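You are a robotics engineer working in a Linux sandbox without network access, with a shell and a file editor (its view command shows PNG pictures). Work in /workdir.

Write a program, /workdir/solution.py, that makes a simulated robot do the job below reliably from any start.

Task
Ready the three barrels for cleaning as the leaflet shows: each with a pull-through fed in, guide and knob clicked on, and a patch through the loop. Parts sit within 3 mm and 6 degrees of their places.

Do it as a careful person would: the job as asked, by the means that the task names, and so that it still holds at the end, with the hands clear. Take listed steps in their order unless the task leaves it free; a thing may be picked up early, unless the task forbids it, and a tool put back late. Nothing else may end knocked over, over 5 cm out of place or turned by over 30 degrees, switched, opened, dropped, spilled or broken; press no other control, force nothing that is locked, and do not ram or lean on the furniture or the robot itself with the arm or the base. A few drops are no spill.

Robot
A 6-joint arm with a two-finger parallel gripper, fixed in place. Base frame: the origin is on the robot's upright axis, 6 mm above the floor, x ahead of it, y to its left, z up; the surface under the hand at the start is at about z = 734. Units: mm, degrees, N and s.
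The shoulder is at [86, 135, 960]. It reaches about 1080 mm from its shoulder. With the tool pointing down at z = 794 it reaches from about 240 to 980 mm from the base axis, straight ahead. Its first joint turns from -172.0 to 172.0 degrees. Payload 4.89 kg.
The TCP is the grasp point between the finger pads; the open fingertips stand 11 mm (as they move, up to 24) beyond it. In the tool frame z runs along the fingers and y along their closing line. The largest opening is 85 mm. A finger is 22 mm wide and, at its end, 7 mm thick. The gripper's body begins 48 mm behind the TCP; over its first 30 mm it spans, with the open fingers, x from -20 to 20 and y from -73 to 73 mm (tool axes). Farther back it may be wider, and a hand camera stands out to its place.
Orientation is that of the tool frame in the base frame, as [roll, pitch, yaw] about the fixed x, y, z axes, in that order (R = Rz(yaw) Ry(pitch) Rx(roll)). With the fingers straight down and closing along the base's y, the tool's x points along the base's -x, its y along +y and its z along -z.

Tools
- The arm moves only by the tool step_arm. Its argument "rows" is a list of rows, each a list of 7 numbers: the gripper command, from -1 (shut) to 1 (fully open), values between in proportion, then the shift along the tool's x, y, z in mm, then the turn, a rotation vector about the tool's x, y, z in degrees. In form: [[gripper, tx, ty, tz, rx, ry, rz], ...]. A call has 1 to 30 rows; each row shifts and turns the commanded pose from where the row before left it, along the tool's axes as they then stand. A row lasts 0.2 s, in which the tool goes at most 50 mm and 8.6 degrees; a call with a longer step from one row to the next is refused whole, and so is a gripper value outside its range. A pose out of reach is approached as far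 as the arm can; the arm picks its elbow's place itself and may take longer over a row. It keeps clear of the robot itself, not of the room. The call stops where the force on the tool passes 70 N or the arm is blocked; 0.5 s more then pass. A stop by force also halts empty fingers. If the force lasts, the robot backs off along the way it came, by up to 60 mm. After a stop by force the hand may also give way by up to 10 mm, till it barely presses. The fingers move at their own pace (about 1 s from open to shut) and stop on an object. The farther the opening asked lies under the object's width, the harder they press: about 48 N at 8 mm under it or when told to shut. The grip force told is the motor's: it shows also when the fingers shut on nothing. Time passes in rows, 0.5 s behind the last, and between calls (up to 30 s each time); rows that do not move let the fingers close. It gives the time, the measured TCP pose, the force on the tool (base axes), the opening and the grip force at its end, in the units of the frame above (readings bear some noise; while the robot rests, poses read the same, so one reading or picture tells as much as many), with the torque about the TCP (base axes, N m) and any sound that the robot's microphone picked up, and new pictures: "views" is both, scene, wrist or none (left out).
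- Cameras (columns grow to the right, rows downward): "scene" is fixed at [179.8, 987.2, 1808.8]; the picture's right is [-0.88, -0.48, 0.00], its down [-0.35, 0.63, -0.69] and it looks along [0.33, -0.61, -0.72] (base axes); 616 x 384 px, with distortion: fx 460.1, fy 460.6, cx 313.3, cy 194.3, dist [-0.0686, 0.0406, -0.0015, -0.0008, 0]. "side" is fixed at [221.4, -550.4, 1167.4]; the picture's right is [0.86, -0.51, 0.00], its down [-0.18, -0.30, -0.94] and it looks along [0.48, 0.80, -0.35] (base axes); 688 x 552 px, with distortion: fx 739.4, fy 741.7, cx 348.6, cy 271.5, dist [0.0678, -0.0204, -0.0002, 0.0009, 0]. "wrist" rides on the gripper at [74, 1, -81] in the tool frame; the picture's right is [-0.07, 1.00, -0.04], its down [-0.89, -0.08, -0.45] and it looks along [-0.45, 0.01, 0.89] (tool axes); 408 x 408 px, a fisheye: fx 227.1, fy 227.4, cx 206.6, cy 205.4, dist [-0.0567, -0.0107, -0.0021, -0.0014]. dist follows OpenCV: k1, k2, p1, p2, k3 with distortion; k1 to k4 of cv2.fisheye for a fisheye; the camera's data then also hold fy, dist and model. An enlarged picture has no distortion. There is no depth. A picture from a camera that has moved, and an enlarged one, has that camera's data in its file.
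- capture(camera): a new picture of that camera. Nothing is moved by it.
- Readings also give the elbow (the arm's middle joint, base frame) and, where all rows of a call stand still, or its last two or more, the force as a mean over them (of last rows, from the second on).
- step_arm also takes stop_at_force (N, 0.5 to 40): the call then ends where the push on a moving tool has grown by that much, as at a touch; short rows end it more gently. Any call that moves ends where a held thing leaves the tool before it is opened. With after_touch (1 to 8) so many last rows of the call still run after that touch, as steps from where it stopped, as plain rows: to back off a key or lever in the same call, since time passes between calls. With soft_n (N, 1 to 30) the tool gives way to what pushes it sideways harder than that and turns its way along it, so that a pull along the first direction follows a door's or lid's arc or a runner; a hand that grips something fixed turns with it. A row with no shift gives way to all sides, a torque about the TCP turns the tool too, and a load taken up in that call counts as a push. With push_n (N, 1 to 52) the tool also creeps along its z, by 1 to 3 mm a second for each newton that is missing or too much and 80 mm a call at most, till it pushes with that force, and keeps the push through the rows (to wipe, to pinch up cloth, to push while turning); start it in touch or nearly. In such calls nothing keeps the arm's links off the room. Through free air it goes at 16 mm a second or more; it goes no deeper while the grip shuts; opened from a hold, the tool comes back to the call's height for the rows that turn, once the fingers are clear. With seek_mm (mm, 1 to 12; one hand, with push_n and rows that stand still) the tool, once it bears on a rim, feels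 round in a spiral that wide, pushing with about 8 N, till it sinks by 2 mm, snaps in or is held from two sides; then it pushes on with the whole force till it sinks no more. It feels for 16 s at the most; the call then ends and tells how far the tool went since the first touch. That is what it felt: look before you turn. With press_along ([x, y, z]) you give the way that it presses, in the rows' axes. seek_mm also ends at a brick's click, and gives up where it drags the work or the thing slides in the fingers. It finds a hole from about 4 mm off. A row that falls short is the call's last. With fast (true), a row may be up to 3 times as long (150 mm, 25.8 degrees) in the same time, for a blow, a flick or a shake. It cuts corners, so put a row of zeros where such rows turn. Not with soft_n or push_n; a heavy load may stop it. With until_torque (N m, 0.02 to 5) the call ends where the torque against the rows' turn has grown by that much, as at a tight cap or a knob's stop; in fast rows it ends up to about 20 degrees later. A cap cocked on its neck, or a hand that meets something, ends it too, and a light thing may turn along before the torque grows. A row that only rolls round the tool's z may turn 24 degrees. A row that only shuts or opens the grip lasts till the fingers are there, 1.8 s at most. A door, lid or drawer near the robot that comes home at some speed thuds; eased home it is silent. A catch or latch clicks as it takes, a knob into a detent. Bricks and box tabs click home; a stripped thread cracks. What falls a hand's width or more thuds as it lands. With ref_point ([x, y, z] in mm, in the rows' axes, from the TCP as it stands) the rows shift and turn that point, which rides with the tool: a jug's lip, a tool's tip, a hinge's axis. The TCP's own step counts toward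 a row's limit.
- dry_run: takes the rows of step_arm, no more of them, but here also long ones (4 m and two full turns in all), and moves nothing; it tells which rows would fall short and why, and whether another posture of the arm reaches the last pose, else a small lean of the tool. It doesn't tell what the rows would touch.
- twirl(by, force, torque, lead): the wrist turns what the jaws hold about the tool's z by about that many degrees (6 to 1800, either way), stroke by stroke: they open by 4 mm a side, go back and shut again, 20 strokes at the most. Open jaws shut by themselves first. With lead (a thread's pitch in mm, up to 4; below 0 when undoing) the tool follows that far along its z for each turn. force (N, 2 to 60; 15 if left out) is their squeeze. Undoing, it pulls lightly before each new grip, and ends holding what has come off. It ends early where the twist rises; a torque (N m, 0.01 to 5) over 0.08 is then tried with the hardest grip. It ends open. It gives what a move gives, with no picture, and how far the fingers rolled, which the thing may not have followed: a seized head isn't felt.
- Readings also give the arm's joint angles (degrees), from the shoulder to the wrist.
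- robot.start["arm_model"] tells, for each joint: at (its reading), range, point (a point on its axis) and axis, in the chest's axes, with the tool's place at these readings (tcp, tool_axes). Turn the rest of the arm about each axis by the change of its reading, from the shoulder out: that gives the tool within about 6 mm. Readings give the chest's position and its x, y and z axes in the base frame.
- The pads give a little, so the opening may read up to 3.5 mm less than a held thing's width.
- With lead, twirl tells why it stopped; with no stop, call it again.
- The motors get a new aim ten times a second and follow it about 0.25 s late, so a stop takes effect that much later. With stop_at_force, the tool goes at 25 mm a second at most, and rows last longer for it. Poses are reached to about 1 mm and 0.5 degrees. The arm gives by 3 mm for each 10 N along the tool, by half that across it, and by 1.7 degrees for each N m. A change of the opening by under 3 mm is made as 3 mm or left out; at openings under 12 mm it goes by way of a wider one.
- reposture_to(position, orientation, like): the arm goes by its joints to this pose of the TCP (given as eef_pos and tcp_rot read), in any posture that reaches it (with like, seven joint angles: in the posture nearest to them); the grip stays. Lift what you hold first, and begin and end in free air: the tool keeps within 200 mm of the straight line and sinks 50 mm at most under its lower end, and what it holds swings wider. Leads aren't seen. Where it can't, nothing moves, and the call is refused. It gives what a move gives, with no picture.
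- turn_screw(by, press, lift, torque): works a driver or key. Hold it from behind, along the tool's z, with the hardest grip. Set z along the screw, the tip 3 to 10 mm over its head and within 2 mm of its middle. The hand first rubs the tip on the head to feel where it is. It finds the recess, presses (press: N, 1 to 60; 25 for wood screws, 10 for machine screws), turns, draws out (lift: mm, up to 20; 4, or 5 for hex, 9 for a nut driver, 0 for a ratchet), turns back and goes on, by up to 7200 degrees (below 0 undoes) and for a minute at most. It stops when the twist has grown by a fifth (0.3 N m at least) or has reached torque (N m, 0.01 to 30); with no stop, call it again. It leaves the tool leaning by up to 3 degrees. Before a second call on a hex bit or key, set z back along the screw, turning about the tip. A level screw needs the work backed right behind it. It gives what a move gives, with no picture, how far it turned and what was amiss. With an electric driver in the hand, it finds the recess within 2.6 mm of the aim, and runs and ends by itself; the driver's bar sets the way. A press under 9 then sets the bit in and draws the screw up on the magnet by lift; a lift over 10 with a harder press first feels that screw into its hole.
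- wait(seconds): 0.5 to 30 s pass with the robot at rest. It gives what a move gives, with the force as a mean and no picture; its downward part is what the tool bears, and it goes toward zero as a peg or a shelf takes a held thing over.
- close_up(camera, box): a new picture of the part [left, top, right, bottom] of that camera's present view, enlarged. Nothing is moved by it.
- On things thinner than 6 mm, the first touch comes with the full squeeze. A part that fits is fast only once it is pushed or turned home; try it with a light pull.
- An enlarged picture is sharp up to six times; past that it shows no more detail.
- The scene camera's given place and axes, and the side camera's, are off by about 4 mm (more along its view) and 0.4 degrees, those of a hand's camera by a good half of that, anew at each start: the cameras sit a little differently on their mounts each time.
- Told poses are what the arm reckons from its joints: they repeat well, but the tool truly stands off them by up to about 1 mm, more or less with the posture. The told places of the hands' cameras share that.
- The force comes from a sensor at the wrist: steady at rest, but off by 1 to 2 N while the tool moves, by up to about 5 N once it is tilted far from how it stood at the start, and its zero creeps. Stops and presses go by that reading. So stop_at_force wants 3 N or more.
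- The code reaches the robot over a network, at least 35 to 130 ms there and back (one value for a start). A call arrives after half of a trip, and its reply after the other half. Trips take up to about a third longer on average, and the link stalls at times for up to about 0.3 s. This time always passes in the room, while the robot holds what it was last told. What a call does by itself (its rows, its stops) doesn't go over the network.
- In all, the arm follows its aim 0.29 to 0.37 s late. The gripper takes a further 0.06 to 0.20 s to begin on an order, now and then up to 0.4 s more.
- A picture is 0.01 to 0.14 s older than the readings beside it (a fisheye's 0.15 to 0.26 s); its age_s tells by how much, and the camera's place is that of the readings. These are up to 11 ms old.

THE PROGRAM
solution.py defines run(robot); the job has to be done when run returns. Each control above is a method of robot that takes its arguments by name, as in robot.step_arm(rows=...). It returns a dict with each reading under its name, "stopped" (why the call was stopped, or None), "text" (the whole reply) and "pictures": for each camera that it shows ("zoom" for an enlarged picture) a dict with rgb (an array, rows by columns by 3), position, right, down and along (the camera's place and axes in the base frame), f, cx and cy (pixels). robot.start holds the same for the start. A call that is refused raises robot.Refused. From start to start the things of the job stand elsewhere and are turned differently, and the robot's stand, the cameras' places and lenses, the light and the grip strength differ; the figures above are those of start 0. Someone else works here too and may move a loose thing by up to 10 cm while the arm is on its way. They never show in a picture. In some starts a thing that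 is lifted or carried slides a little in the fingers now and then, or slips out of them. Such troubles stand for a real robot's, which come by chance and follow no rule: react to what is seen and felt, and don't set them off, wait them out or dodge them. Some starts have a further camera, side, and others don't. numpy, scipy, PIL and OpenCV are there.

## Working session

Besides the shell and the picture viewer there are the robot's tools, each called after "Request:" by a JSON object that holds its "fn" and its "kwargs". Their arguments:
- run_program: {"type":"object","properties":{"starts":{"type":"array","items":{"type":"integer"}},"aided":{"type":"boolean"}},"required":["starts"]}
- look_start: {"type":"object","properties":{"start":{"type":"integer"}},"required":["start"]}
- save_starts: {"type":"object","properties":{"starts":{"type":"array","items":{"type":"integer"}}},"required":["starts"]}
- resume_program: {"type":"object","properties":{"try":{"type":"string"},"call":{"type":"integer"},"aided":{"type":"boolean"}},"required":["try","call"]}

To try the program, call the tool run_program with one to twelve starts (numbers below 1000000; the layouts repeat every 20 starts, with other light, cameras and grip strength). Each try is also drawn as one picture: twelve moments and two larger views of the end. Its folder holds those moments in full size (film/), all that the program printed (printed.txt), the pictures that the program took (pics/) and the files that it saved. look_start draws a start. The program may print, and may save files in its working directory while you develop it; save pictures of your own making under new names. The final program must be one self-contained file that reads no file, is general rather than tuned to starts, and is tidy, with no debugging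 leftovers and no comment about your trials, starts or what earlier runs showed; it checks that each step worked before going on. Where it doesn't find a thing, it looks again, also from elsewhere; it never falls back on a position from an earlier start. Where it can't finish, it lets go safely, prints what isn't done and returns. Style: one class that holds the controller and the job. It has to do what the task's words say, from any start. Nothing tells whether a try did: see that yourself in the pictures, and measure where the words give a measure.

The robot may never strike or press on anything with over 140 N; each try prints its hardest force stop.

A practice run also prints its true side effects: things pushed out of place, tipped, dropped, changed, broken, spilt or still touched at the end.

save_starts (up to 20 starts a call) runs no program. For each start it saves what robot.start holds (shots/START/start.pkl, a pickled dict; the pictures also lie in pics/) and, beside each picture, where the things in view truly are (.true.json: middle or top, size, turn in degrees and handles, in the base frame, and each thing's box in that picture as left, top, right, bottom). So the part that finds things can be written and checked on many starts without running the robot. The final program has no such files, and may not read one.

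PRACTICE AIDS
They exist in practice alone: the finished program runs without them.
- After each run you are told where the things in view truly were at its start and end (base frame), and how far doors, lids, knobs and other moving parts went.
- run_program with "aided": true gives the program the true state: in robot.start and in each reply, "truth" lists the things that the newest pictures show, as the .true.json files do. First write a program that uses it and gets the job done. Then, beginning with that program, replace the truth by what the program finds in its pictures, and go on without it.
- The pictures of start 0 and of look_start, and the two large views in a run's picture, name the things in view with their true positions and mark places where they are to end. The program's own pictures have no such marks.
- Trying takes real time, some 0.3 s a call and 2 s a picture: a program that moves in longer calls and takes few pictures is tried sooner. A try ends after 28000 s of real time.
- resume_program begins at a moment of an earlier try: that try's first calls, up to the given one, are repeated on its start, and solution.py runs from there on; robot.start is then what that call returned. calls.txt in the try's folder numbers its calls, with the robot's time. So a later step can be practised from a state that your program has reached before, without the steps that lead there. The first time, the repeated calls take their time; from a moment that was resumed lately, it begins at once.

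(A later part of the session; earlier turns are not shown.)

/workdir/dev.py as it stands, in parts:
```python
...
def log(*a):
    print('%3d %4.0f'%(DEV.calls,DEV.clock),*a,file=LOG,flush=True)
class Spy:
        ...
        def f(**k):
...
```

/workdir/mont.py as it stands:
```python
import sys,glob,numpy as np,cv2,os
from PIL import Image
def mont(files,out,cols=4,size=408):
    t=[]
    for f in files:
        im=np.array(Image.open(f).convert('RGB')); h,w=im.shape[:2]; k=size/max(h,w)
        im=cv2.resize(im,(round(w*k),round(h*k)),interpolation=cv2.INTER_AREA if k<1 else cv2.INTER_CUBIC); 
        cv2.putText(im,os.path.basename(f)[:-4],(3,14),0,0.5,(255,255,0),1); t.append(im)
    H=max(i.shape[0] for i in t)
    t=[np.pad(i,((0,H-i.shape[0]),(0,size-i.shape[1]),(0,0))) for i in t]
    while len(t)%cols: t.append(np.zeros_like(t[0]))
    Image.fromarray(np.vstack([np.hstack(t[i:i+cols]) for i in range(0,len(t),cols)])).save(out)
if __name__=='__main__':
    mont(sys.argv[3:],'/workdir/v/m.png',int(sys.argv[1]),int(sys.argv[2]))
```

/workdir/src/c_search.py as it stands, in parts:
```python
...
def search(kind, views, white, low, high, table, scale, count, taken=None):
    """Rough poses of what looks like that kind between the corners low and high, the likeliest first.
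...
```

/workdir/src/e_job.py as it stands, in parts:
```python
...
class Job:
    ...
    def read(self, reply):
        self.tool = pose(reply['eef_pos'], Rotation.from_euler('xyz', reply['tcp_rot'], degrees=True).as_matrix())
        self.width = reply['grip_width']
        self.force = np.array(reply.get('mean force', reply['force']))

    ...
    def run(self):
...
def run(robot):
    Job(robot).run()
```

```bash
cd /workdir && for p in "40 421" "45 327" "47 285" "48 373"; do set -- $p; echo "--- $p"; awk -v c=$2 '$1>=c-16 && $1<=c' runs/035_start$1/log.txt | cut -c1-130;  awk -v c=$2 '$1>=c-2 && $1<c' runs/035_start$1/moves.txt | cut -c1-140; done
```

```text
--- 40 421
408  580  held 0.86  w 2.8 [-0.6 -0.  -0. ] [0.  0.  0.1] err [-0.5 -0.6 -1.1] d070_held
412  585  lane True 0.71 0.71 0.71 0.76 [ 0.8 -0.3  0. ] [0.  0.  0.1] barrel [-0.5  0.3] d071_lane
414  587  held 0.86  w 2.3 [-0.3 -0.3 -0.1] [0.  0.1 0.2] err [-0.3 -1.3  1.6] d072_held
416  590  held 0.87  w 2.3 [-0.2 -0.3  0.3] [0.  1.8 0.2] err [-0.2 -1.   2.3] d073_held
420  595    STOP stopped in row 5: the force on the tool changed by as much a of 18 [0.5, -0.4, -1.9]
421  596 MISHAP the pull-through does not go into the bore
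419 [659.6, -22.9, 796.1] [-179.8, 0.8, 77.8] F [0.7, -0.5, -0.2] M [0.07, 0.09, 0.02] w 2.3 2 
420 [662.6, -8.2, 795.7] [-179.8, 1.0, 77.8] F [0.5, -0.4, -1.9] M [-0.15, 0.13, 0.02] w 2.3 18 3.5
--- 45 327
316  450  held 0.84  w 2.8 [-0.1 -0.  -0. ] [0. 0. 0.] err [ 0.2 -1.  -1.7] d056_held
320  456  lane True 0.68 0.68 0.38 0.86 [ 0.2 -0.1  0. ] [0.  0.  0.1] barrel [-0.4  0.5] d057_lane
322  458  held 0.74  w 2.8 [ 0.2 -0.   0.7] [0.  0.5 0.1] err [-0.4 -1.  -1.8] d058_held
324  460  held 0.76  w 2.8 [ 0.1 -0.2  1.3] [0.  1.8 0.2] err [ 0.4 -0.7  1. ] d059_held
326  464    STOP stopped in row 6: the force on the tool changed by as much a of 19 [-0.3, -1.0, -0.2]
327  465 MISHAP the pull-through does not go into the bore
325 [867.8, 43.1, 814.8] [180.0, 1.0, 96.5] F [0.0, -0.9, 0.5] M [0.15, 0.01, 0.0] w 2.8 2 
326 [866.0, 59.7, 814.2] [180.0, 1.0, 96.5] F [-0.3, -1.0, -0.2] M [0.14, -0.03, -0.01] w 2.8 19 3.5
--- 47 285
272  388  held 0.88  w 2.4 [ 0. -0. -0.] [-0.  0.  0.] err [-0.1 -0.8 -1.6] d041_held
276  394  lane True 0.76 0.76 0.76 0.79 [-0.2  0.4  0. ] [0. 0. 0.] barrel [-0.7  0.5] d042_lane
278  396  held 0.88  w 2.4 [ 0.1 -0.2  0.2] [-0.   0.7  0.1] err [-0.3 -0.7 -2.4] d043_held
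280  399  held 0.88  w 2.4 [ 0.2 -0.3  0.1] [-0.   0.1  0.2] err [ 0.3 -0.6 -1.9] d044_held
284  404    STOP stopped in row 6: the force on the tool changed by as much a of 18 [0.5, 0.9, -1.0]
285  406 MISHAP the pull-through does not go into the bore
283 [814.4, -3.8, 805.3] [-180.0, -0.4, 81.3] F [0.4, -0.1, -0.1] M [0.01, 0.04, 0.02] w 2.4 2 
284 [816.5, 14.8, 804.2] [180.0, -0.3, 81.4] F [0.5, 0.9, -1.0] M [-0.14, 0.1, 0.06] w 2.4 18 3.5
--- 48 373
362  548  held 0.89  w 2.4 [-0.1 -0.  -0. ] [-0.   0.  -0.1] err [ 0.4  0.4 -0.5] d062_held
366  554  lane True 0.73 0.73 0.36 0.76 [ 0.2 -0.2  0. ] [0.  0.  0.2] barrel [-0.1 -0.6] d063_lane
368  556  held 0.78  w 2.4 [ 0.1 -0.2  1.1] [0.  2.4 0.2] err [-0.   0.4  2.6] d064_held
370  560  held 0.85  w 2.4 [ 0.1 -0.3  0.7] [0.  1.6 0.2] err [0.8 0.3 2.9] d065_held
372  563    STOP stopped in row 6: the force on the tool changed by as much a of 18 [-0.4, 0.6, -1.1]
373  564 MISHAP the pull-through does not go into the bore
371 [850.6, 50.2, 808.3] [-179.9, 0.3, 94.3] F [-0.1, 0.4, 0.7] M [-0.05, -0.05, 0.03] w 2.4 2 
372 [849.1, 67.2, 807.7] [-179.9, 0.9, 94.3] F [-0.4, 0.6, -1.1] M [-0.18, -0.07, 0.02] w 2.4 18 3.5
```

```bash
cd /workdir && for n in 40 41 42 43 45 46 47 48 49; do echo -n "$n: "; awk '/===== knob/{f=1} /===== patch/{f=0} f' runs/035_start$n/log.txt | python3 -c "
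import sys,re
o=''
for l in sys.stdin:
    if '=====' in l: o+=' ||'
    elif ' neck' in l: o+=(' h' if 'knob' in l else ' n')+l.split()[3]
    elif 'depth' in l: o+=' d'+l.split()[4]
    elif 'snap' in l: o+=' SNAP'
    elif 'MISHAP' in l: o+=' X'
    elif 'STOP' in l: o+=' T'
    elif ' loop' in l: o+=' L'
print(o)"; done; awk '$1>=545 && $1<=580' runs/035_start40/log.txt | cut -c1-150; awk '$1>=565 && $1<=580' runs/035_start40/moves.txt | cut -c1-140
```

```text
40:  || h9.9 n9.7 d11.6 SNAP n9.1 d13.8 L || h1.5 h1.3 h1.0 X T L h2.4 h2.3 h2.0 X T L h1.1 h1.0 h0.5 X T L L h10.1 n8.3 d10.7 L L n10.6 d10.6 SNAP n11.2 d13.9 L L || h1.4 h1.2 h0.8 X T L L L L h2.3 h2.2 h1.9 X T L L h2.6 h2.5 h1.9 X T L h2.8 h2.1 h1.9 X T L h2.6 h2.1 h1.9 X T L h10.6 n8.6 d11.5 SNAP n8.2 d13.9 L L
41:  || h9.6 n9.0 d11.4 SNAP n8.5 d13.8 L || h10.1 n9.8 d11.9 SNAP n9.1 d13.9 L
42:  || h10.0 n10.4 d12.0 SNAP n8.7 d13.9 L L || h11.4 n11.8 d12.2 SNAP n10.5 d13.9 L || h0.8 h0.5 h0.3 X T L h11.2 n10.5 d12.2 SNAP n9.1 d14.1 L
43:  || h10.3 n9.7 d12.1 SNAP n9.0 d14.0 L || h10.0 n9.6 d11.9 SNAP n8.4 d14.1 L || h9.9 n10.0 d11.7 SNAP n9.3 d13.9 L
45:  || h10.9 n10.9 d12.1 SNAP n10.1 d14.0 L || h10.7 n10.9 d12.1 SNAP n9.7 d14.0 L || h11.2 n11.4 d12.3 SNAP n10.3 d14.0 L
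46:  || h11.1 n11.8 d12.0 SNAP n9.5 d13.9 L || T h1.4 h0.9 h0.8 X T L h2.2 h1.8 h1.5 X T L h10.9 n10.1 d12.3 SNAP n8.0 d14.0 L L || h10.8 n10.6 d12.1 SNAP n10.3 d13.9 L
47:  || h9.5 n9.4 d11.9 SNAP n7.7 d14.1 L L || h10.4 n10.3 d12.0 SNAP n10.3 d14.0 L
48:  || h10.1 n9.7 d11.4 SNAP n9.1 d13.9 L || h10.1 n9.5 d11.6 SNAP n9.0 d14.2 L || T h3.2 h2.7 h2.4 X T L L L h2.4 h2.0 h1.8 X T L L h2.1 h1.6 h1.5 X T L h2.3 h2.1 h1.6 X T L h2.6 h2.3 h1.7 X T L h2.0 h1.8 h1.5 X
49:  || h8.8 n8.8 d11.5 SNAP n9.3 d14.0 L || h9.7 n9.5 d11.4 SNAP n8.3 d14.0 L || h0.7 h0.7 h0.1 X T L h10.4 n8.6 d11.8 SNAP n7.9 d14.0 L
546  782  lane True 0.59 0.30 0.48 0.00 [-0.2  0.5  0. ] [ 0.   0.  -0.1] barrel [0.1 0.5] d099_lane
547  782  loop True 0.55 [ 0.1 -0.7  0.6] roll -23 err [-0.2 -0.7 -0. ]  d100_rod
547  782 ===== knob 0
551  793 inspect knob [570.1 422.4 752.9] ['0.74', '0.59'] by [-0.4 -0.7  0.8] [-0.   0.3 -0.2] err [ 0.1 -0.6 -1.1] d101_ins
551  793  grasp [-0.   0.  17.8] tilt 0 roll 126 stretch 552 room 10.0  0.0s
558  802  held 0.71  w 21.6 [-0.6  0.4  0.1] [ 0.   0.1 -0.3] err [ 0.2 -0.8 -1.3] d102_held
562  811  lane True 0.68 0.17 0.68 0.91 [-0.  -1.2  0. ] [0.  0.  0.1] barrel [-0.2  0.5] d103_lane
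563  811  tip True 0.85 [-0.2  0.8  0. ] roll 0 err [-0.1 -0.6 -0.6] knob [-13.    0.5  70. ] d104_rod
565  812  held 0.74  w 21.6 [-0.9 -0.1  1.1] [-0.  -0.1  0.1] err [ 0.   0.8 -1.3] d105_held
567  816  held 0.75  w 21.6 [-0.8 -0.1  0.9] [-0.  -0.1  0.1] err [ 0.3  0.5 -1.8] d106_held
572  826  neck 1.5 err [ 2.2 11.  -1.8] knob [-2.   1.4 -1.6] [-2 -2 10 10 10 10  3  0 11 11 10  8  9 12 12 14] d107_neck
575  833  neck 1.3 err [ 2.1 10.8 -1.8] knob [-1.3  0.8 -2.4] [-2 -2 11 11 11 11  0 11 11 11  9  8 13 13 15 14] d108_neck
578  840  neck 1.0 err [ 2.1 10.5 -1.8] knob [-1.4  1.2 -2.2] [-2 -2 11 11 11 10  0  4 11 11  9  7 12 12 14 14] d109_neck
580  841  tip True 0.79 [20.4  1.3 -0. ] roll 0 err [ 0.8 -0.8 -1.5] knob [-19.2   1.3  -0.2] d110_rod
580  841 MISHAP the tip does not go into the knob
566 [792.3, 326.5, 792.5] [-179.5, -0.7, -103.3] F [0.73, -0.18, -0.06] M [-0.02, 0.08, 0.0] w 21.6 9 6
568 [791.1, 323.6, 793.0] [179.8, -0.9, -103.3] F [0.7, 0.2, -0.2] M [-0.04, 0.1, 0.01] w 21.6 2 
569 [790.6, 323.4, 792.6] [-180.0, -0.5, -103.3] F [1.0, 0.0, 0.0] M [-0.01, 0.15, 0.01] w 21.6 2 
570 [783.8, 295.6, 792.8] [-179.5, -0.7, -103.3] F [0.77, 0.2, -0.52] M [-0.03, 0.09, 0.01] w 21.6 22 4
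571 [788.1, 308.8, 791.7] [-179.8, -7.9, -103.3] F [0.82, -0.46, -0.29] M [-0.01, 0.07, -0.02] w 21.6 14 
573 [783.8, 295.3, 793.0] [180.0, -0.8, -103.2] F [0.53, 0.0, -0.14] M [-0.03, 0.07, 0.0] w 21.6 12 4
574 [787.4, 308.7, 790.9] [-179.6, -9.5, -103.3] F [0.71, -0.33, -0.4] M [0.03, 0.1, -0.01] w 21.6 14 
576 [784.1, 295.6, 793.1] [-179.9, -0.7, -103.2] F [0.66, 0.11, -0.27] M [-0.04, 0.06, 0.0] w 21.6 12 4
577 [787.9, 309.1, 791.1] [-179.5, -10.6, -103.3] F [0.9, 0.03, -0.14] M [-0.01, 0.12, -0.01] w 21.6 14 
579 [791.4, 323.3, 793.0] [-179.9, -0.6, -103.3] F [0.8, -0.4, -0.1] M [0.05, 0.1, 0.02] w 21.6 3 
```

```bash
cd /workdir && python3 - <<'EOF'
import re,numpy as np,subprocess
F=[]
for n in range(40,50):
    L=open(f'/workdir/runs/035_start{n}/log.txt').read().split('\n')
    for i,l in enumerate(L):
        if ' tip True' in l and 'knob [' in l and 'held' in L[i+1]:
            j=next(k for k in range(i,i+8) if ' neck' in L[k]); ok=float(L[j].split()[3])>8
            g=lambda s,p:np.array(re.search(p+r' ?\[(.*?)\]',s)[1].split(),float)
            ty=g(l,r'True [\d.]+')[1]; ky=g(L[j],'knob')
            print(n,'OK ' if ok else 'BAD','tip y %.1f knob y-tip %.1f z %.1f | errz knob-tip %.1f'%(ty,ky[1]-ty,ky[2],g(L[i+2],'err')[2]-g(l,'err')[2]),'heldy %.1f'%g(L[i+2],r'w [\d.]+')[1],'SLID'*('SLID' in L[i+1]+L[i+2]),end='\n' if len(F)%2 else '   ;   ')
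            F.append((ok,f'runs/035_start{n}/'+L[i+2].split()[-1]+'.png',f'runs/035_start{n}/'+L[j].split()[-1]+'.png'))
bad=[f for f in F if not f[0]]; good=[f for f in F if f[0]]
sel=[bad[0],bad[3],bad[8],bad[10],bad[-1]]
subprocess.run(['python3','mont.py','5','330']+[f[1] for f in sel]+[f[2] for f in sel]+[f[1] for f in good[:15:3]])
EOF
```

```text
40 OK  tip y 0.9 knob y-tip 0.2 z -1.7 | errz knob-tip -1.5 heldy -0.0    ;   40 BAD tip y 0.8 knob y-tip 0.6 z -1.6 | errz knob-tip -1.2 heldy -0.1 
40 BAD tip y 0.7 knob y-tip -0.2 z -1.8 | errz knob-tip -0.3 heldy -0.1    ;   40 BAD tip y 0.1 knob y-tip -0.1 z -1.7 | errz knob-tip -0.4 heldy -0.0 
40 OK  tip y 0.1 knob y-tip 0.1 z -2.7 | errz knob-tip -0.7 heldy -0.0    ;   40 BAD tip y -0.5 knob y-tip 0.2 z -1.7 | errz knob-tip -0.6 heldy -0.1 
40 BAD tip y -0.6 knob y-tip 0.2 z -2.0 | errz knob-tip -0.6 heldy -0.0    ;   40 BAD tip y 0.6 knob y-tip 0.3 z -1.7 | errz knob-tip -0.7 heldy -0.1 
40 BAD tip y -0.0 knob y-tip 0.4 z -1.5 | errz knob-tip -1.5 heldy -0.1    ;   40 BAD tip y 0.0 knob y-tip 0.4 z -1.8 | errz knob-tip -0.9 heldy -0.1 
40 OK  tip y -0.3 knob y-tip 0.5 z -2.3 | errz knob-tip -1.2 heldy -0.1    ;   41 OK  tip y -0.4 knob y-tip -0.6 z -1.9 | errz knob-tip -1.0 heldy 0.0 
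41 OK  tip y -0.1 knob y-tip 0.0 z -1.7 | errz knob-tip -0.9 heldy -0.1    ;   42 OK  tip y -0.6 knob y-tip 0.5 z -1.9 | errz knob-tip -2.0 heldy -0.0 SLID
42 OK  tip y -0.3 knob y-tip 1.0 z -2.0 | errz knob-tip -1.2 heldy -0.0    ;   42 BAD tip y 0.1 knob y-tip 0.1 z -2.1 | errz knob-tip -1.6 heldy 0.1 
42 OK  tip y 0.5 knob y-tip 0.2 z -2.0 | errz knob-tip -1.7 heldy -0.2    ;   43 OK  tip y -0.5 knob y-tip 0.2 z -2.0 | errz knob-tip -0.7 heldy 0.0 
43 OK  tip y -0.3 knob y-tip -0.5 z -1.8 | errz knob-tip -1.1 heldy -0.0    ;   43 OK  tip y -0.4 knob y-tip 0.5 z -1.7 | errz knob-tip -1.1 heldy 0.0 
45 OK  tip y -0.0 knob y-tip -0.4 z -2.0 | errz knob-tip -0.8 heldy -0.1    ;   45 OK  tip y 0.6 knob y-tip 0.5 z -2.6 | errz knob-tip -1.0 heldy 0.0 SLID
45 OK  tip y -0.4 knob y-tip -0.7 z -1.9 | errz knob-tip -0.5 heldy 0.0    ;   46 OK  tip y -0.4 knob y-tip 0.3 z -2.0 | errz knob-tip -0.2 heldy 0.1 
46 BAD tip y -0.4 knob y-tip -0.6 z -2.2 | errz knob-tip 0.1 heldy -0.2    ;   46 BAD tip y -0.6 knob y-tip -0.2 z -2.0 | errz knob-tip -0.1 heldy 0.0 
46 OK  tip y -0.6 knob y-tip -0.3 z -2.0 | errz knob-tip -0.6 heldy 0.0    ;   46 OK  tip y 0.1 knob y-tip -0.3 z -2.0 | errz knob-tip -1.3 heldy 0.0 
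47 OK  tip y 0.6 knob y-tip 0.1 z -2.0 | errz knob-tip -1.7 heldy -0.0    ;   47 OK  tip y -0.3 knob y-tip -0.3 z -2.2 | errz knob-tip -1.2 heldy 0.0 
48 OK  tip y -0.7 knob y-tip -0.2 z -1.4 | errz knob-tip -0.3 heldy -0.0    ;   48 OK  tip y 0.0 knob y-tip 0.2 z -2.4 | errz knob-tip -0.8 heldy -0.1 
48 BAD tip y -0.7 knob y-tip -0.4 z -2.3 | errz knob-tip -2.5 heldy 0.0 SLID   ;   48 BAD tip y -0.5 knob y-tip 0.8 z -2.6 | errz knob-tip -3.0 heldy -0.0 
48 BAD tip y -0.1 knob y-tip -0.3 z -1.7 | errz knob-tip -1.7 heldy -0.1    ;   48 BAD tip y 0.1 knob y-tip 0.3 z -1.9 | errz knob-tip -1.6 heldy -0.0 
48 BAD tip y -0.1 knob y-tip -0.1 z -1.8 | errz knob-tip -1.5 heldy -0.1    ;   48 BAD tip y -0.0 knob y-tip 0.2 z -2.1 | errz knob-tip -1.6 heldy 0.0 
49 OK  tip y 0.8 knob y-tip -0.2 z -1.9 | errz knob-tip -1.2 heldy -0.1    ;   49 OK  tip y -0.5 knob y-tip 0.4 z -1.7 | errz knob-tip -0.8 heldy -0.0 
49 BAD tip y 0.3 knob y-tip -0.5 z -2.5 | errz knob-tip -1.6 heldy 0.0    ;   49 OK  tip y 0.5 knob y-tip -0.3 z -1.8 | errz knob-tip -0.7 heldy -0.0 
```

View /workdir/v/m.png

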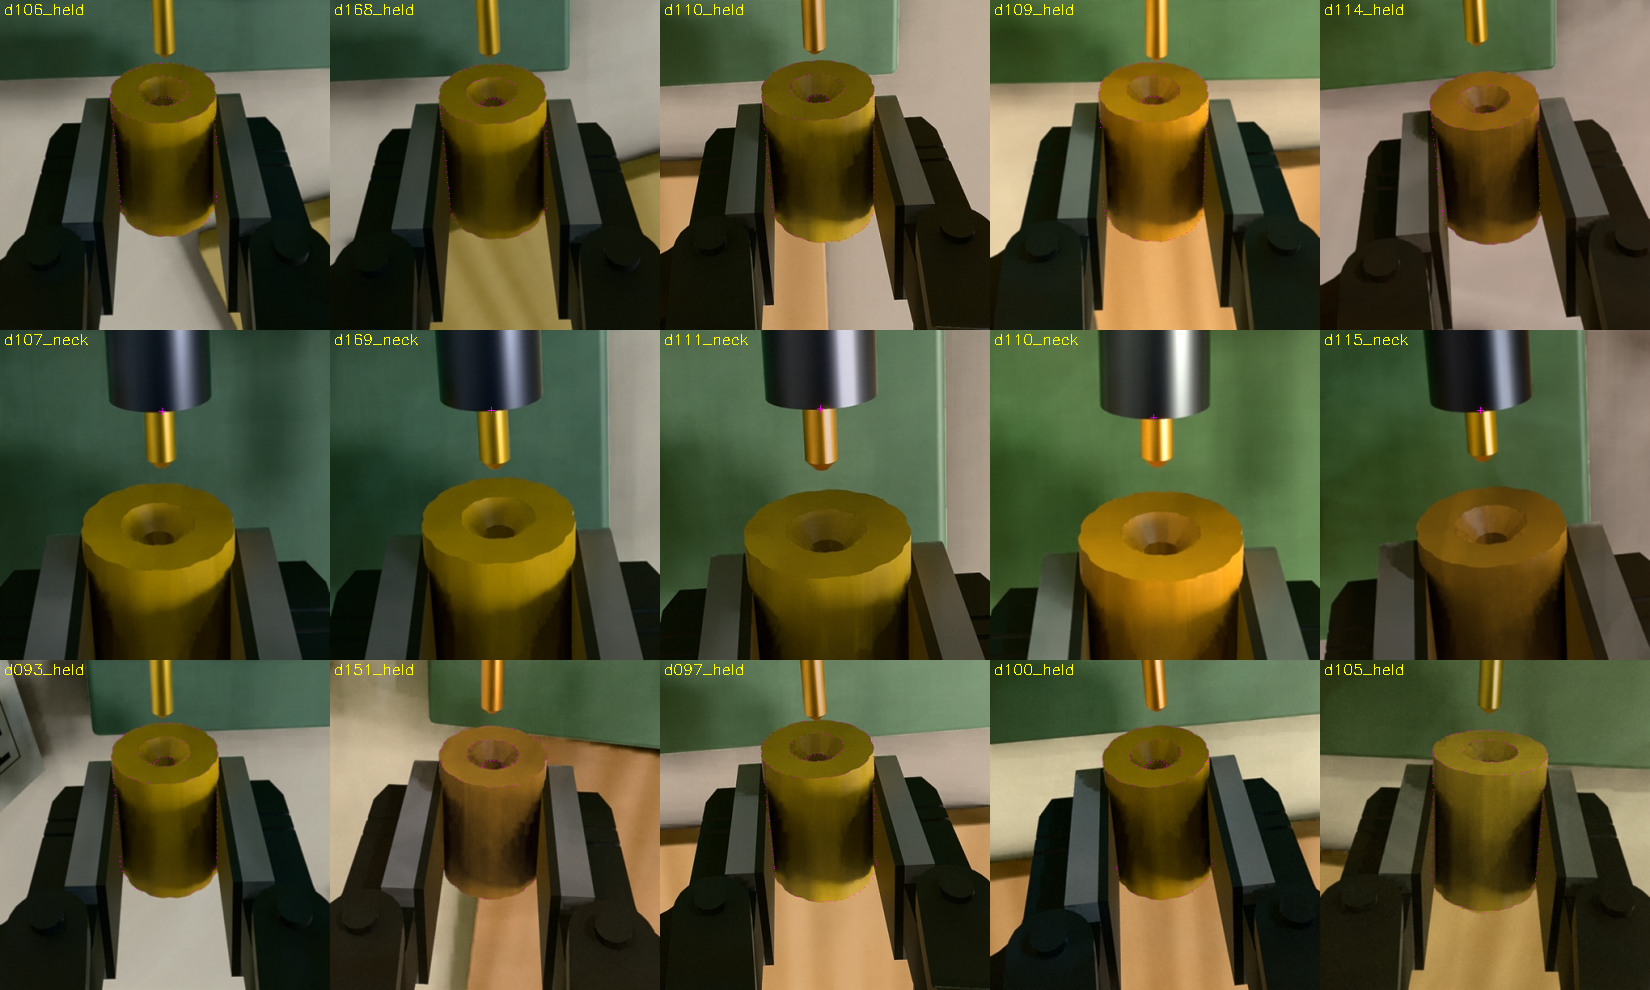

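```bash
cd /workdir && echo "--41"; awk '$1>=384 && $1<=430' runs/035_start41/log.txt | cut -c1-130 | grep -v -e inspect -e grasp; awk '$1>=398 && $1<=412' runs/035_start41/moves.txt | cut -c1-130;  echo "--42"; awk '$1>=680 && $1<=733' runs/035_start42/log.txt | cut -c1-130| grep -v -e grasp | head -14; echo "--missed"; for p in "43 608" "43 650" "46 710" "47 599" "47 675" "40 371"; do set -- $p; awk -v c=$2 '$1==c' runs/035_start$1/moves.txt | cut -c1-130; done; for p in "47 588" "45 778" "46 835" "40 1233" "48 1267"; do set -- $p; echo -- $p; awk -v c=$2 '$1>=c-16 && $1<=c' runs/035_start$1/log.txt | grep -v MISH | cut -c1-130 | tail -4; done
```

```text
--41
385  567    STOP stopped in row 3: the force on the tool changed by as much a of 11 [0.3, 0.1, -0.4]
387  568  lane True 0.63 0.63 0.36 0.72 [-3.5 -0.2  0. ] [ 0.  0. -0.] barrel [-0.4 -0.1] d071_lane
392  576    STOP stopped in row 3: the force on the tool changed by as much a of 11 [0.0, 0.5, -0.3]
394  577  lane True 0.63 0.63 0.36 0.67 [-3.5 -0.   0. ] [ 0.  0. -0.] barrel [-0.6 -0.2] d072_lane
399  585    STOP stopped in row 3: the force on the tool changed by as much a of 11 [0.4, 0.6, -0.2]
401  587  lane True 0.62 0.62 0.35 0.66 [-3.6  0.   0. ] [ 0.   0.  -0.1] barrel [ 0.  -0.2] d073_lane
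406  594    STOP stopped in row 3: the force on the tool changed by as much a of 11 [0.5, -0.1, 0.2]
408  596  lane True 0.62 0.62 0.35 0.67 [-2.6  0.1  0. ] [0.  0.  0.1] barrel [-0.5 -0.2] d074_lane
411  604  lane True 0.67 0.22 0.37 0.00 [0.6 0.4 0. ] [0. 0. 0.] barrel [-0.5 -0.2] d075_lane
412  604  loop False 0.00 [155.5   0.3   0.8] roll -20 err [1.8 0.8 3.3]  d076_rod
414  606  lane True 0.73 0.28 0.44 0.82 [0.1 0.1 0. ] [0. 0. 0.] barrel [-0.6 -0.5] d077_lane
418  613 MISHAP the pull-through was not where it should be
420  620  lane True 0.75 0.75 0.37 0.82 [-0.1 -0.3  0. ] [ 0.  0. -0.] barrel [-0.5 -0.4] d078_lane
424  630    STOP stopped in row 3: the force on the tool changed by as much a of 11 [1.1, 0.0, -0.2]
426  631  lane True 0.62 0.62 0.36 0.67 [-3.6 -0.1  0. ] [ 0.   0.  -0.1] barrel [-0.5  0.1] d079_lane
398 [815.8, 98.6, 792.4] [-179.9, -1.1, 90.5] F [0.47, -0.07, -0.44] M [0.03, 0.08, -0.01] w 2.3 3 
399 [816.0, 99.8, 792.5] [-179.9, -1.0, 90.5] F [0.4, 0.6, -0.2] M [-0.07, 0.05, -0.01] w 2.3 11 3.5
400 [816.1, 99.5, 792.5] [-179.9, -1.0, 90.5] F [0.54, 0.39, -0.24] M [0.0, 0.07, 0.0] w 14.9 3 
402 [815.6, 100.5, 793.8] [179.8, -1.7, 90.0] F [0.6, 0.4, 0.1] M [-0.05, 0.06, -0.01] w 14.9 2 
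403 [815.7, 100.4, 792.4] [-179.7, -1.4, 90.5] F [0.6, 0.5, 0.1] M [-0.05, 0.06, 0.0] w 14.9 2 
404 [815.6, 100.4, 793.7] [179.8, -1.7, 90.5] F [0.8, 0.5, -0.1] M [-0.06, 0.1, -0.01] w 14.9 2 
405 [815.6, 100.4, 793.6] [179.8, -1.7, 90.5] F [0.83, 0.5, -0.12] M [-0.06, 0.11, -0.02] w 2.3 3 
406 [815.5, 103.8, 793.9] [179.8, -1.5, 90.4] F [0.5, -0.1, 0.2] M [0.1, 0.04, -0.03] w 2.3 11 3.5
407 [815.5, 103.6, 793.9] [179.6, -1.1, 90.4] F [0.3, -0.03, -0.21] M [0.0, 0.0, -0.01] w 14.9 3 
409 [815.3, 103.6, 841.4] [179.6, -1.1, 90.4] F [0.2, 0.0, -0.3] M [0.01, 0.03, -0.02] w 14.9 2 
410 [816.6, 180.9, 866.5] [179.7, -0.4, -89.7] F [0.38, 0.1, -0.1] M [-0.02, 0.0, -0.02] w 14.9 25 
--42
682 1067  held 0.59  w 7.7 [0.1 0.4 0.1] [0.2 0.  0. ] err [-0.4  0.  -2.8] d140_held
686 1072  lane True 0.76 0.36 0.76 0.92 [0.1 0.2 0. ] [ 0.  0. -0.] barrel [-0.1  0.2] d141_lane
688 1074  held 0.74 SLID w 7.7 [-4.2 -0.   2. ] [ 0.1 -2.3  0. ] err [ 0.2  0.  -3.3] d142_held
690 1076  held 0.74  w 7.7 [-0.7 -0.   1.2] [-0.1  0.4 -0. ] err [ 2.6 -3.7 -6. ] d143_held
694 1083    STOP stopped in row 12: the force on the tool changed by as much  of 12 [0.2, -0.6, 0.9]
695 1083  held 0.73  w 7.7 [-1.3 -0.1  2.4] [0.  1.6 0. ] err [ 2.7 -3.7 -5.8] d144_held
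700 1091    STOP stopped in row 12: the force on the tool changed by as much  of 12 [0.2, -0.7, 0.5]
701 1091  held 0.70 SLID w 7.7 [-3.  -0.1 -3.1] [-0.   3.9  0. ] err [ 3.  -3.5 -6. ] d145_held
706 1099    STOP stopped in row 10: the force on the tool changed by as much  of 12 [0.0, -0.7, -0.5]
707 1099  held 0.68  w 7.7 [ 0.1  0.  -0.4] [ 0.   0.7 -0. ] err [ 4.7 -6.1 -2.5] d146_held
712 1106    STOP stopped in row 10: the force on the tool changed by as much  of 12 [0.1, -0.4, -0.5]
713 1106  held 0.66 SLID w 7.7 [ 1.  -0.1  1.2] [ 0.2  3.3 -0. ] err [ 5.3 -6.6 -2.9] d147_held
718 1114    STOP stopped in row 9: the force on the tool changed by as much a of 12 [0.2, -1.1, 0.6]
719 1114  held 0.70  w 7.7 [-0.4 -0.   0.3] [ 0.1  0.6 -0. ] err [ 3.9 -5.7 -3.1] d148_held
--missed
608 [697.1, -60.4, 807.3] [-180.0, 0.1, 119.7] F [-0.68, 0.39, 1.13] M [-0.03, -0.08, 0.02] w 5.5 3 
650 [698.5, -83.6, 807.8] [-179.8, 0.1, -135.9] F [-0.62, -0.45, 1.55] M [0.04, -0.09, 0.03] w 5.5 3 
710 [711.6, -110.8, 801.8] [179.5, 0.7, 119.7] F [-0.03, 0.39, -0.61] M [-0.04, 0.02, 0.02] w 6.1 3 
599 [549.3, -99.5, 811.4] [179.7, -0.9, 120.1] F [0.05, -0.74, 0.94] M [0.1, 0.02, 0.03] w 6.1 3 
675 [545.9, -95.1, 809.5] [179.8, 0.4, 120.2] F [0.03, -0.22, 2.62] M [-0.04, 0.0, 0.04] w 6.1 3 
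371 [611.5, -144.5, 801.3] [-179.7, -0.2, 116.1] F [0.35, -0.43, 0.22] M [0.04, 0.06, 0.02] w 6.0 3 
-- 47 588
575  854    STOP stopped in row 12: the force on the tool changed by as much  of 12 [0.3, -1.0, 1.6]
576  854  held 0.75  w 6.8 [-1.2  0.1  1.6] [ 0.1  0.7 -0. ] err [-2.4 -3.7 -6.5] d106_held
582  863  held 0.75  w 6.8 [-1.5  0.1  1.6] [ 0.2 -0.2 -0. ] err [-2.2 -3.1 -6.2] d107_held
588  874 inspect patch [821.8  51.3 787.2] ['0.50'] by [ 1.1 -0.1 -0.3] [-0.   2.  -0.4] err [-1.2 -0.7 -0.8] d108_ins
-- 45 778
764 1106  held 0.77 SLID w 7.7 [-0.6  0.   0.1] [-0.1  1.3  0. ] err [ 0.3 -0.5 -2.4] d148_held
766 1108  held 0.80  w 7.7 [-0.9  0.1  1.1] [ 0.1  1.  -0. ] err [ 0.3 -0.8 -2. ] d149_held
772 1116  held 0.74  w 7.7 [-0.7  0.   1.3] [ 0.2  1.7 -0. ] err [ 0.6 -0.2 -2.6] d150_held
778 1125 inspect patch [807.   95.1 795.1] ['0.52'] by [-0.4 -0.6 -0.1] [-0.   0.6  0.1] err [ 1.   0.1 -0.9] d151_ins
-- 46 835
822 1303    STOP stopped in row 11: the force on the tool changed by as much  of 12 [0.0, 0.2, -1.8]
823 1303  held 0.67  w 7.1 [-0.6  0.   0.8] [-0.1  0.7 -0. ] err [ 4.4 -5.4 -3.6] d175_held
828 1311  held 0.65 SLID w 7.1 [2.1 0.  0.1] [0.  5.9 0. ] err [ 4.2 -5.9 -4. ] d176_held
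835 1322 inspect patch [836.   54.4 779.4] ['0.29'] by [ 1.3 -0.5 -0.1] [ 0.  -0.7  1.9] err [ 9.  -9.6  9.4] d177_ins
-- 40 1233
1221 1913    STOP stopped in row 11: the force on the tool changed by as much  of 12 [-0.2, -0.8, 0.8]
1222 1913  held 0.82 SLID w 6.4 [-2.5 -0.1  0.6] [-0.  -3.6 -0. ] err [ 3.2 -6.  -3.4] d257_held
1227 1920  held 0.65 SLID w 6.4 [-1.8  0.4  0.4] [-0.7 -2.8 -0.3] err [ 4.9 -8.  -4.8] d258_held
1233 1929 inspect patch [770.7  10.  779. ] ['0.33'] by [ 1.1  1.4 -0. ] [-0.   3.4  3. ] err [35.7 -4.  28. ] d259_ins
-- 48 1267
1254 2100    STOP stopped in row 12: the force on the tool changed by as much  of 12 [-0.9, -0.8, 0.8]
1255 2100  held 0.77  w 6.8 [-2.1  0.1  2. ] [-0.2 -1.5  0.1] err [ 3.1  0.4 -2.7] d254_held
1261 2110  held 0.75  w 6.8 [-1.8  0.1  1.9] [-0.1 -1.2  0. ] err [ 3.4 -0.2 -3. ] d255_held
1267 2120 inspect patch [841.4 151.4 791.4] ['0.49'] by [ 2.3  0.7 -0. ] [ 0.   0.  -0.7] err [-0.6  0.4  2.4] d256_ins
```

```bash
cd /workdir && awk '$1>=352 && $1<=384' runs/035_start41/log.txt | cut -c1-130 | grep -v -e inspect -e grasp; awk '$1>=360 && $1<=380' runs/035_start41/moves.txt | cut -c1-130; python3 mont.py 2 816 runs/035_start47/d108_ins.png runs/035_start45/d151_ins.png runs/035_start48/d256_ins.png runs/035_start41/d071_lane.png runs/035_start44/d001_cal.png runs/035_start42/d001_cal.png
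```

```text
355  523  lane True 0.72 0.72 0.30 0.81 [ 0.1 -0.3  0. ] [ 0.   0.  -0.1] barrel [-0.3 -0.2] d066_lane
361  535    STOP stopped in row 3: the force on the tool changed by as much a of 11 [0.1, 0.1, 0.3]
363  537  lane True 0.62 0.62 0.39 0.64 [-2.5 -0.1  0. ] [ 0.  0. -0.] barrel [-0.4  0. ] d067_lane
368  544    STOP stopped in row 3: the force on the tool changed by as much a of 11 [0.5, 0.6, 0.3]
370  546  lane True 0.61 0.60 0.33 0.69 [-4.9  0.2  0. ] [ 0.  0. -0.] barrel [-0.4 -0.1] d068_lane
373  550    STOP stopped in row 3: the force on the tool changed by as much a of 11 [0.1, 0.3, -0.2]
375  552  lane True 0.61 0.61 0.61 0.66 [-0.6 -0.   0. ] [0. 0. 0.] barrel [-0.2 -0.1] d069_lane
380  560    STOP stopped in row 3: the force on the tool changed by as much a of 11 [0.9, -0.1, 0.0]
382  562  lane True 0.61 0.60 0.34 0.63 [-2.1  0.3  0. ] [ 0.  0. -0.] barrel [-0.3 -0.2] d070_lane
360 [816.1, 81.1, 792.7] [-179.9, -1.3, 90.3] F [0.6, -0.45, 0.04] M [0.05, 0.1, 0.01] w 2.3 3 
361 [815.8, 83.1, 793.3] [-179.9, -1.1, 90.2] F [0.1, 0.1, 0.3] M [-0.02, 0.01, -0.01] w 2.3 11 3.5
362 [815.8, 83.0, 793.4] [-179.9, -1.0, 90.2] F [0.3, 0.17, 0.13] M [-0.04, 0.05, -0.01] w 14.9 3 
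364 [816.9, 83.3, 793.2] [-179.7, -1.5, 90.7] F [0.1, -0.2, 0.0] M [0.03, 0.01, -0.01] w 14.9 2 
365 [815.6, 83.0, 793.4] [179.6, -1.3, 90.3] F [0.2, 0.1, 0.3] M [-0.01, 0.02, -0.01] w 14.9 2 
366 [816.5, 82.0, 793.4] [-179.9, -1.4, 90.6] F [0.9, 0.0, -0.6] M [0.01, 0.12, -0.01] w 14.9 2 
367 [816.5, 82.0, 793.4] [-179.9, -1.4, 90.6] F [0.83, 0.15, -0.47] M [0.0, 0.11, 0.0] w 2.3 3 
368 [816.1, 85.0, 793.5] [-179.9, -1.4, 90.6] F [0.5, 0.6, 0.3] M [-0.08, 0.07, -0.02] w 2.3 11 3.5
369 [816.2, 84.8, 793.6] [-179.9, -1.4, 90.6] F [0.71, 0.35, 0.02] M [-0.03, 0.09, -0.01] w 14.9 3 
371 [816.4, 88.2, 793.5] [-179.9, -1.4, 90.6] F [0.3, 0.1, -0.3] M [0.0, 0.03, 0.0] w 14.9 2 
372 [816.4, 88.2, 793.5] [-179.9, -1.4, 90.6] F [0.31, 0.02, -0.38] M [0.0, 0.04, -0.01] w 2.3 3 
373 [816.4, 89.9, 793.6] [180.0, -1.3, 90.6] F [0.1, 0.3, -0.2] M [0.0, 0.01, -0.02] w 2.3 11 3.5
374 [816.4, 89.9, 793.6] [179.8, -0.8, 90.6] F [0.47, 0.2, -0.51] M [-0.01, 0.04, -0.01] w 14.9 3 
376 [816.1, 88.4, 792.9] [-179.9, -1.6, 90.5] F [0.7, 0.3, -0.4] M [-0.05, 0.1, -0.01] w 14.9 2 
377 [816.9, 89.0, 793.9] [-179.8, -1.6, 90.5] F [0.5, -0.2, 0.0] M [0.02, 0.06, -0.01] w 14.9 2 
378 [816.2, 87.9, 792.8] [179.9, -1.1, 90.5] F [0.8, 0.2, -0.1] M [-0.03, 0.11, -0.02] w 14.9 2 
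379 [816.2, 87.9, 792.7] [179.9, -1.1, 90.5] F [0.82, 0.18, -0.04] M [-0.05, 0.1, -0.02] w 2.3 3 
380 [816.1, 91.3, 793.3] [179.9, -1.0, 90.6] F [0.9, -0.1, 0.0] M [0.0, 0.08, -0.05] w 2.3 11 3.5
```

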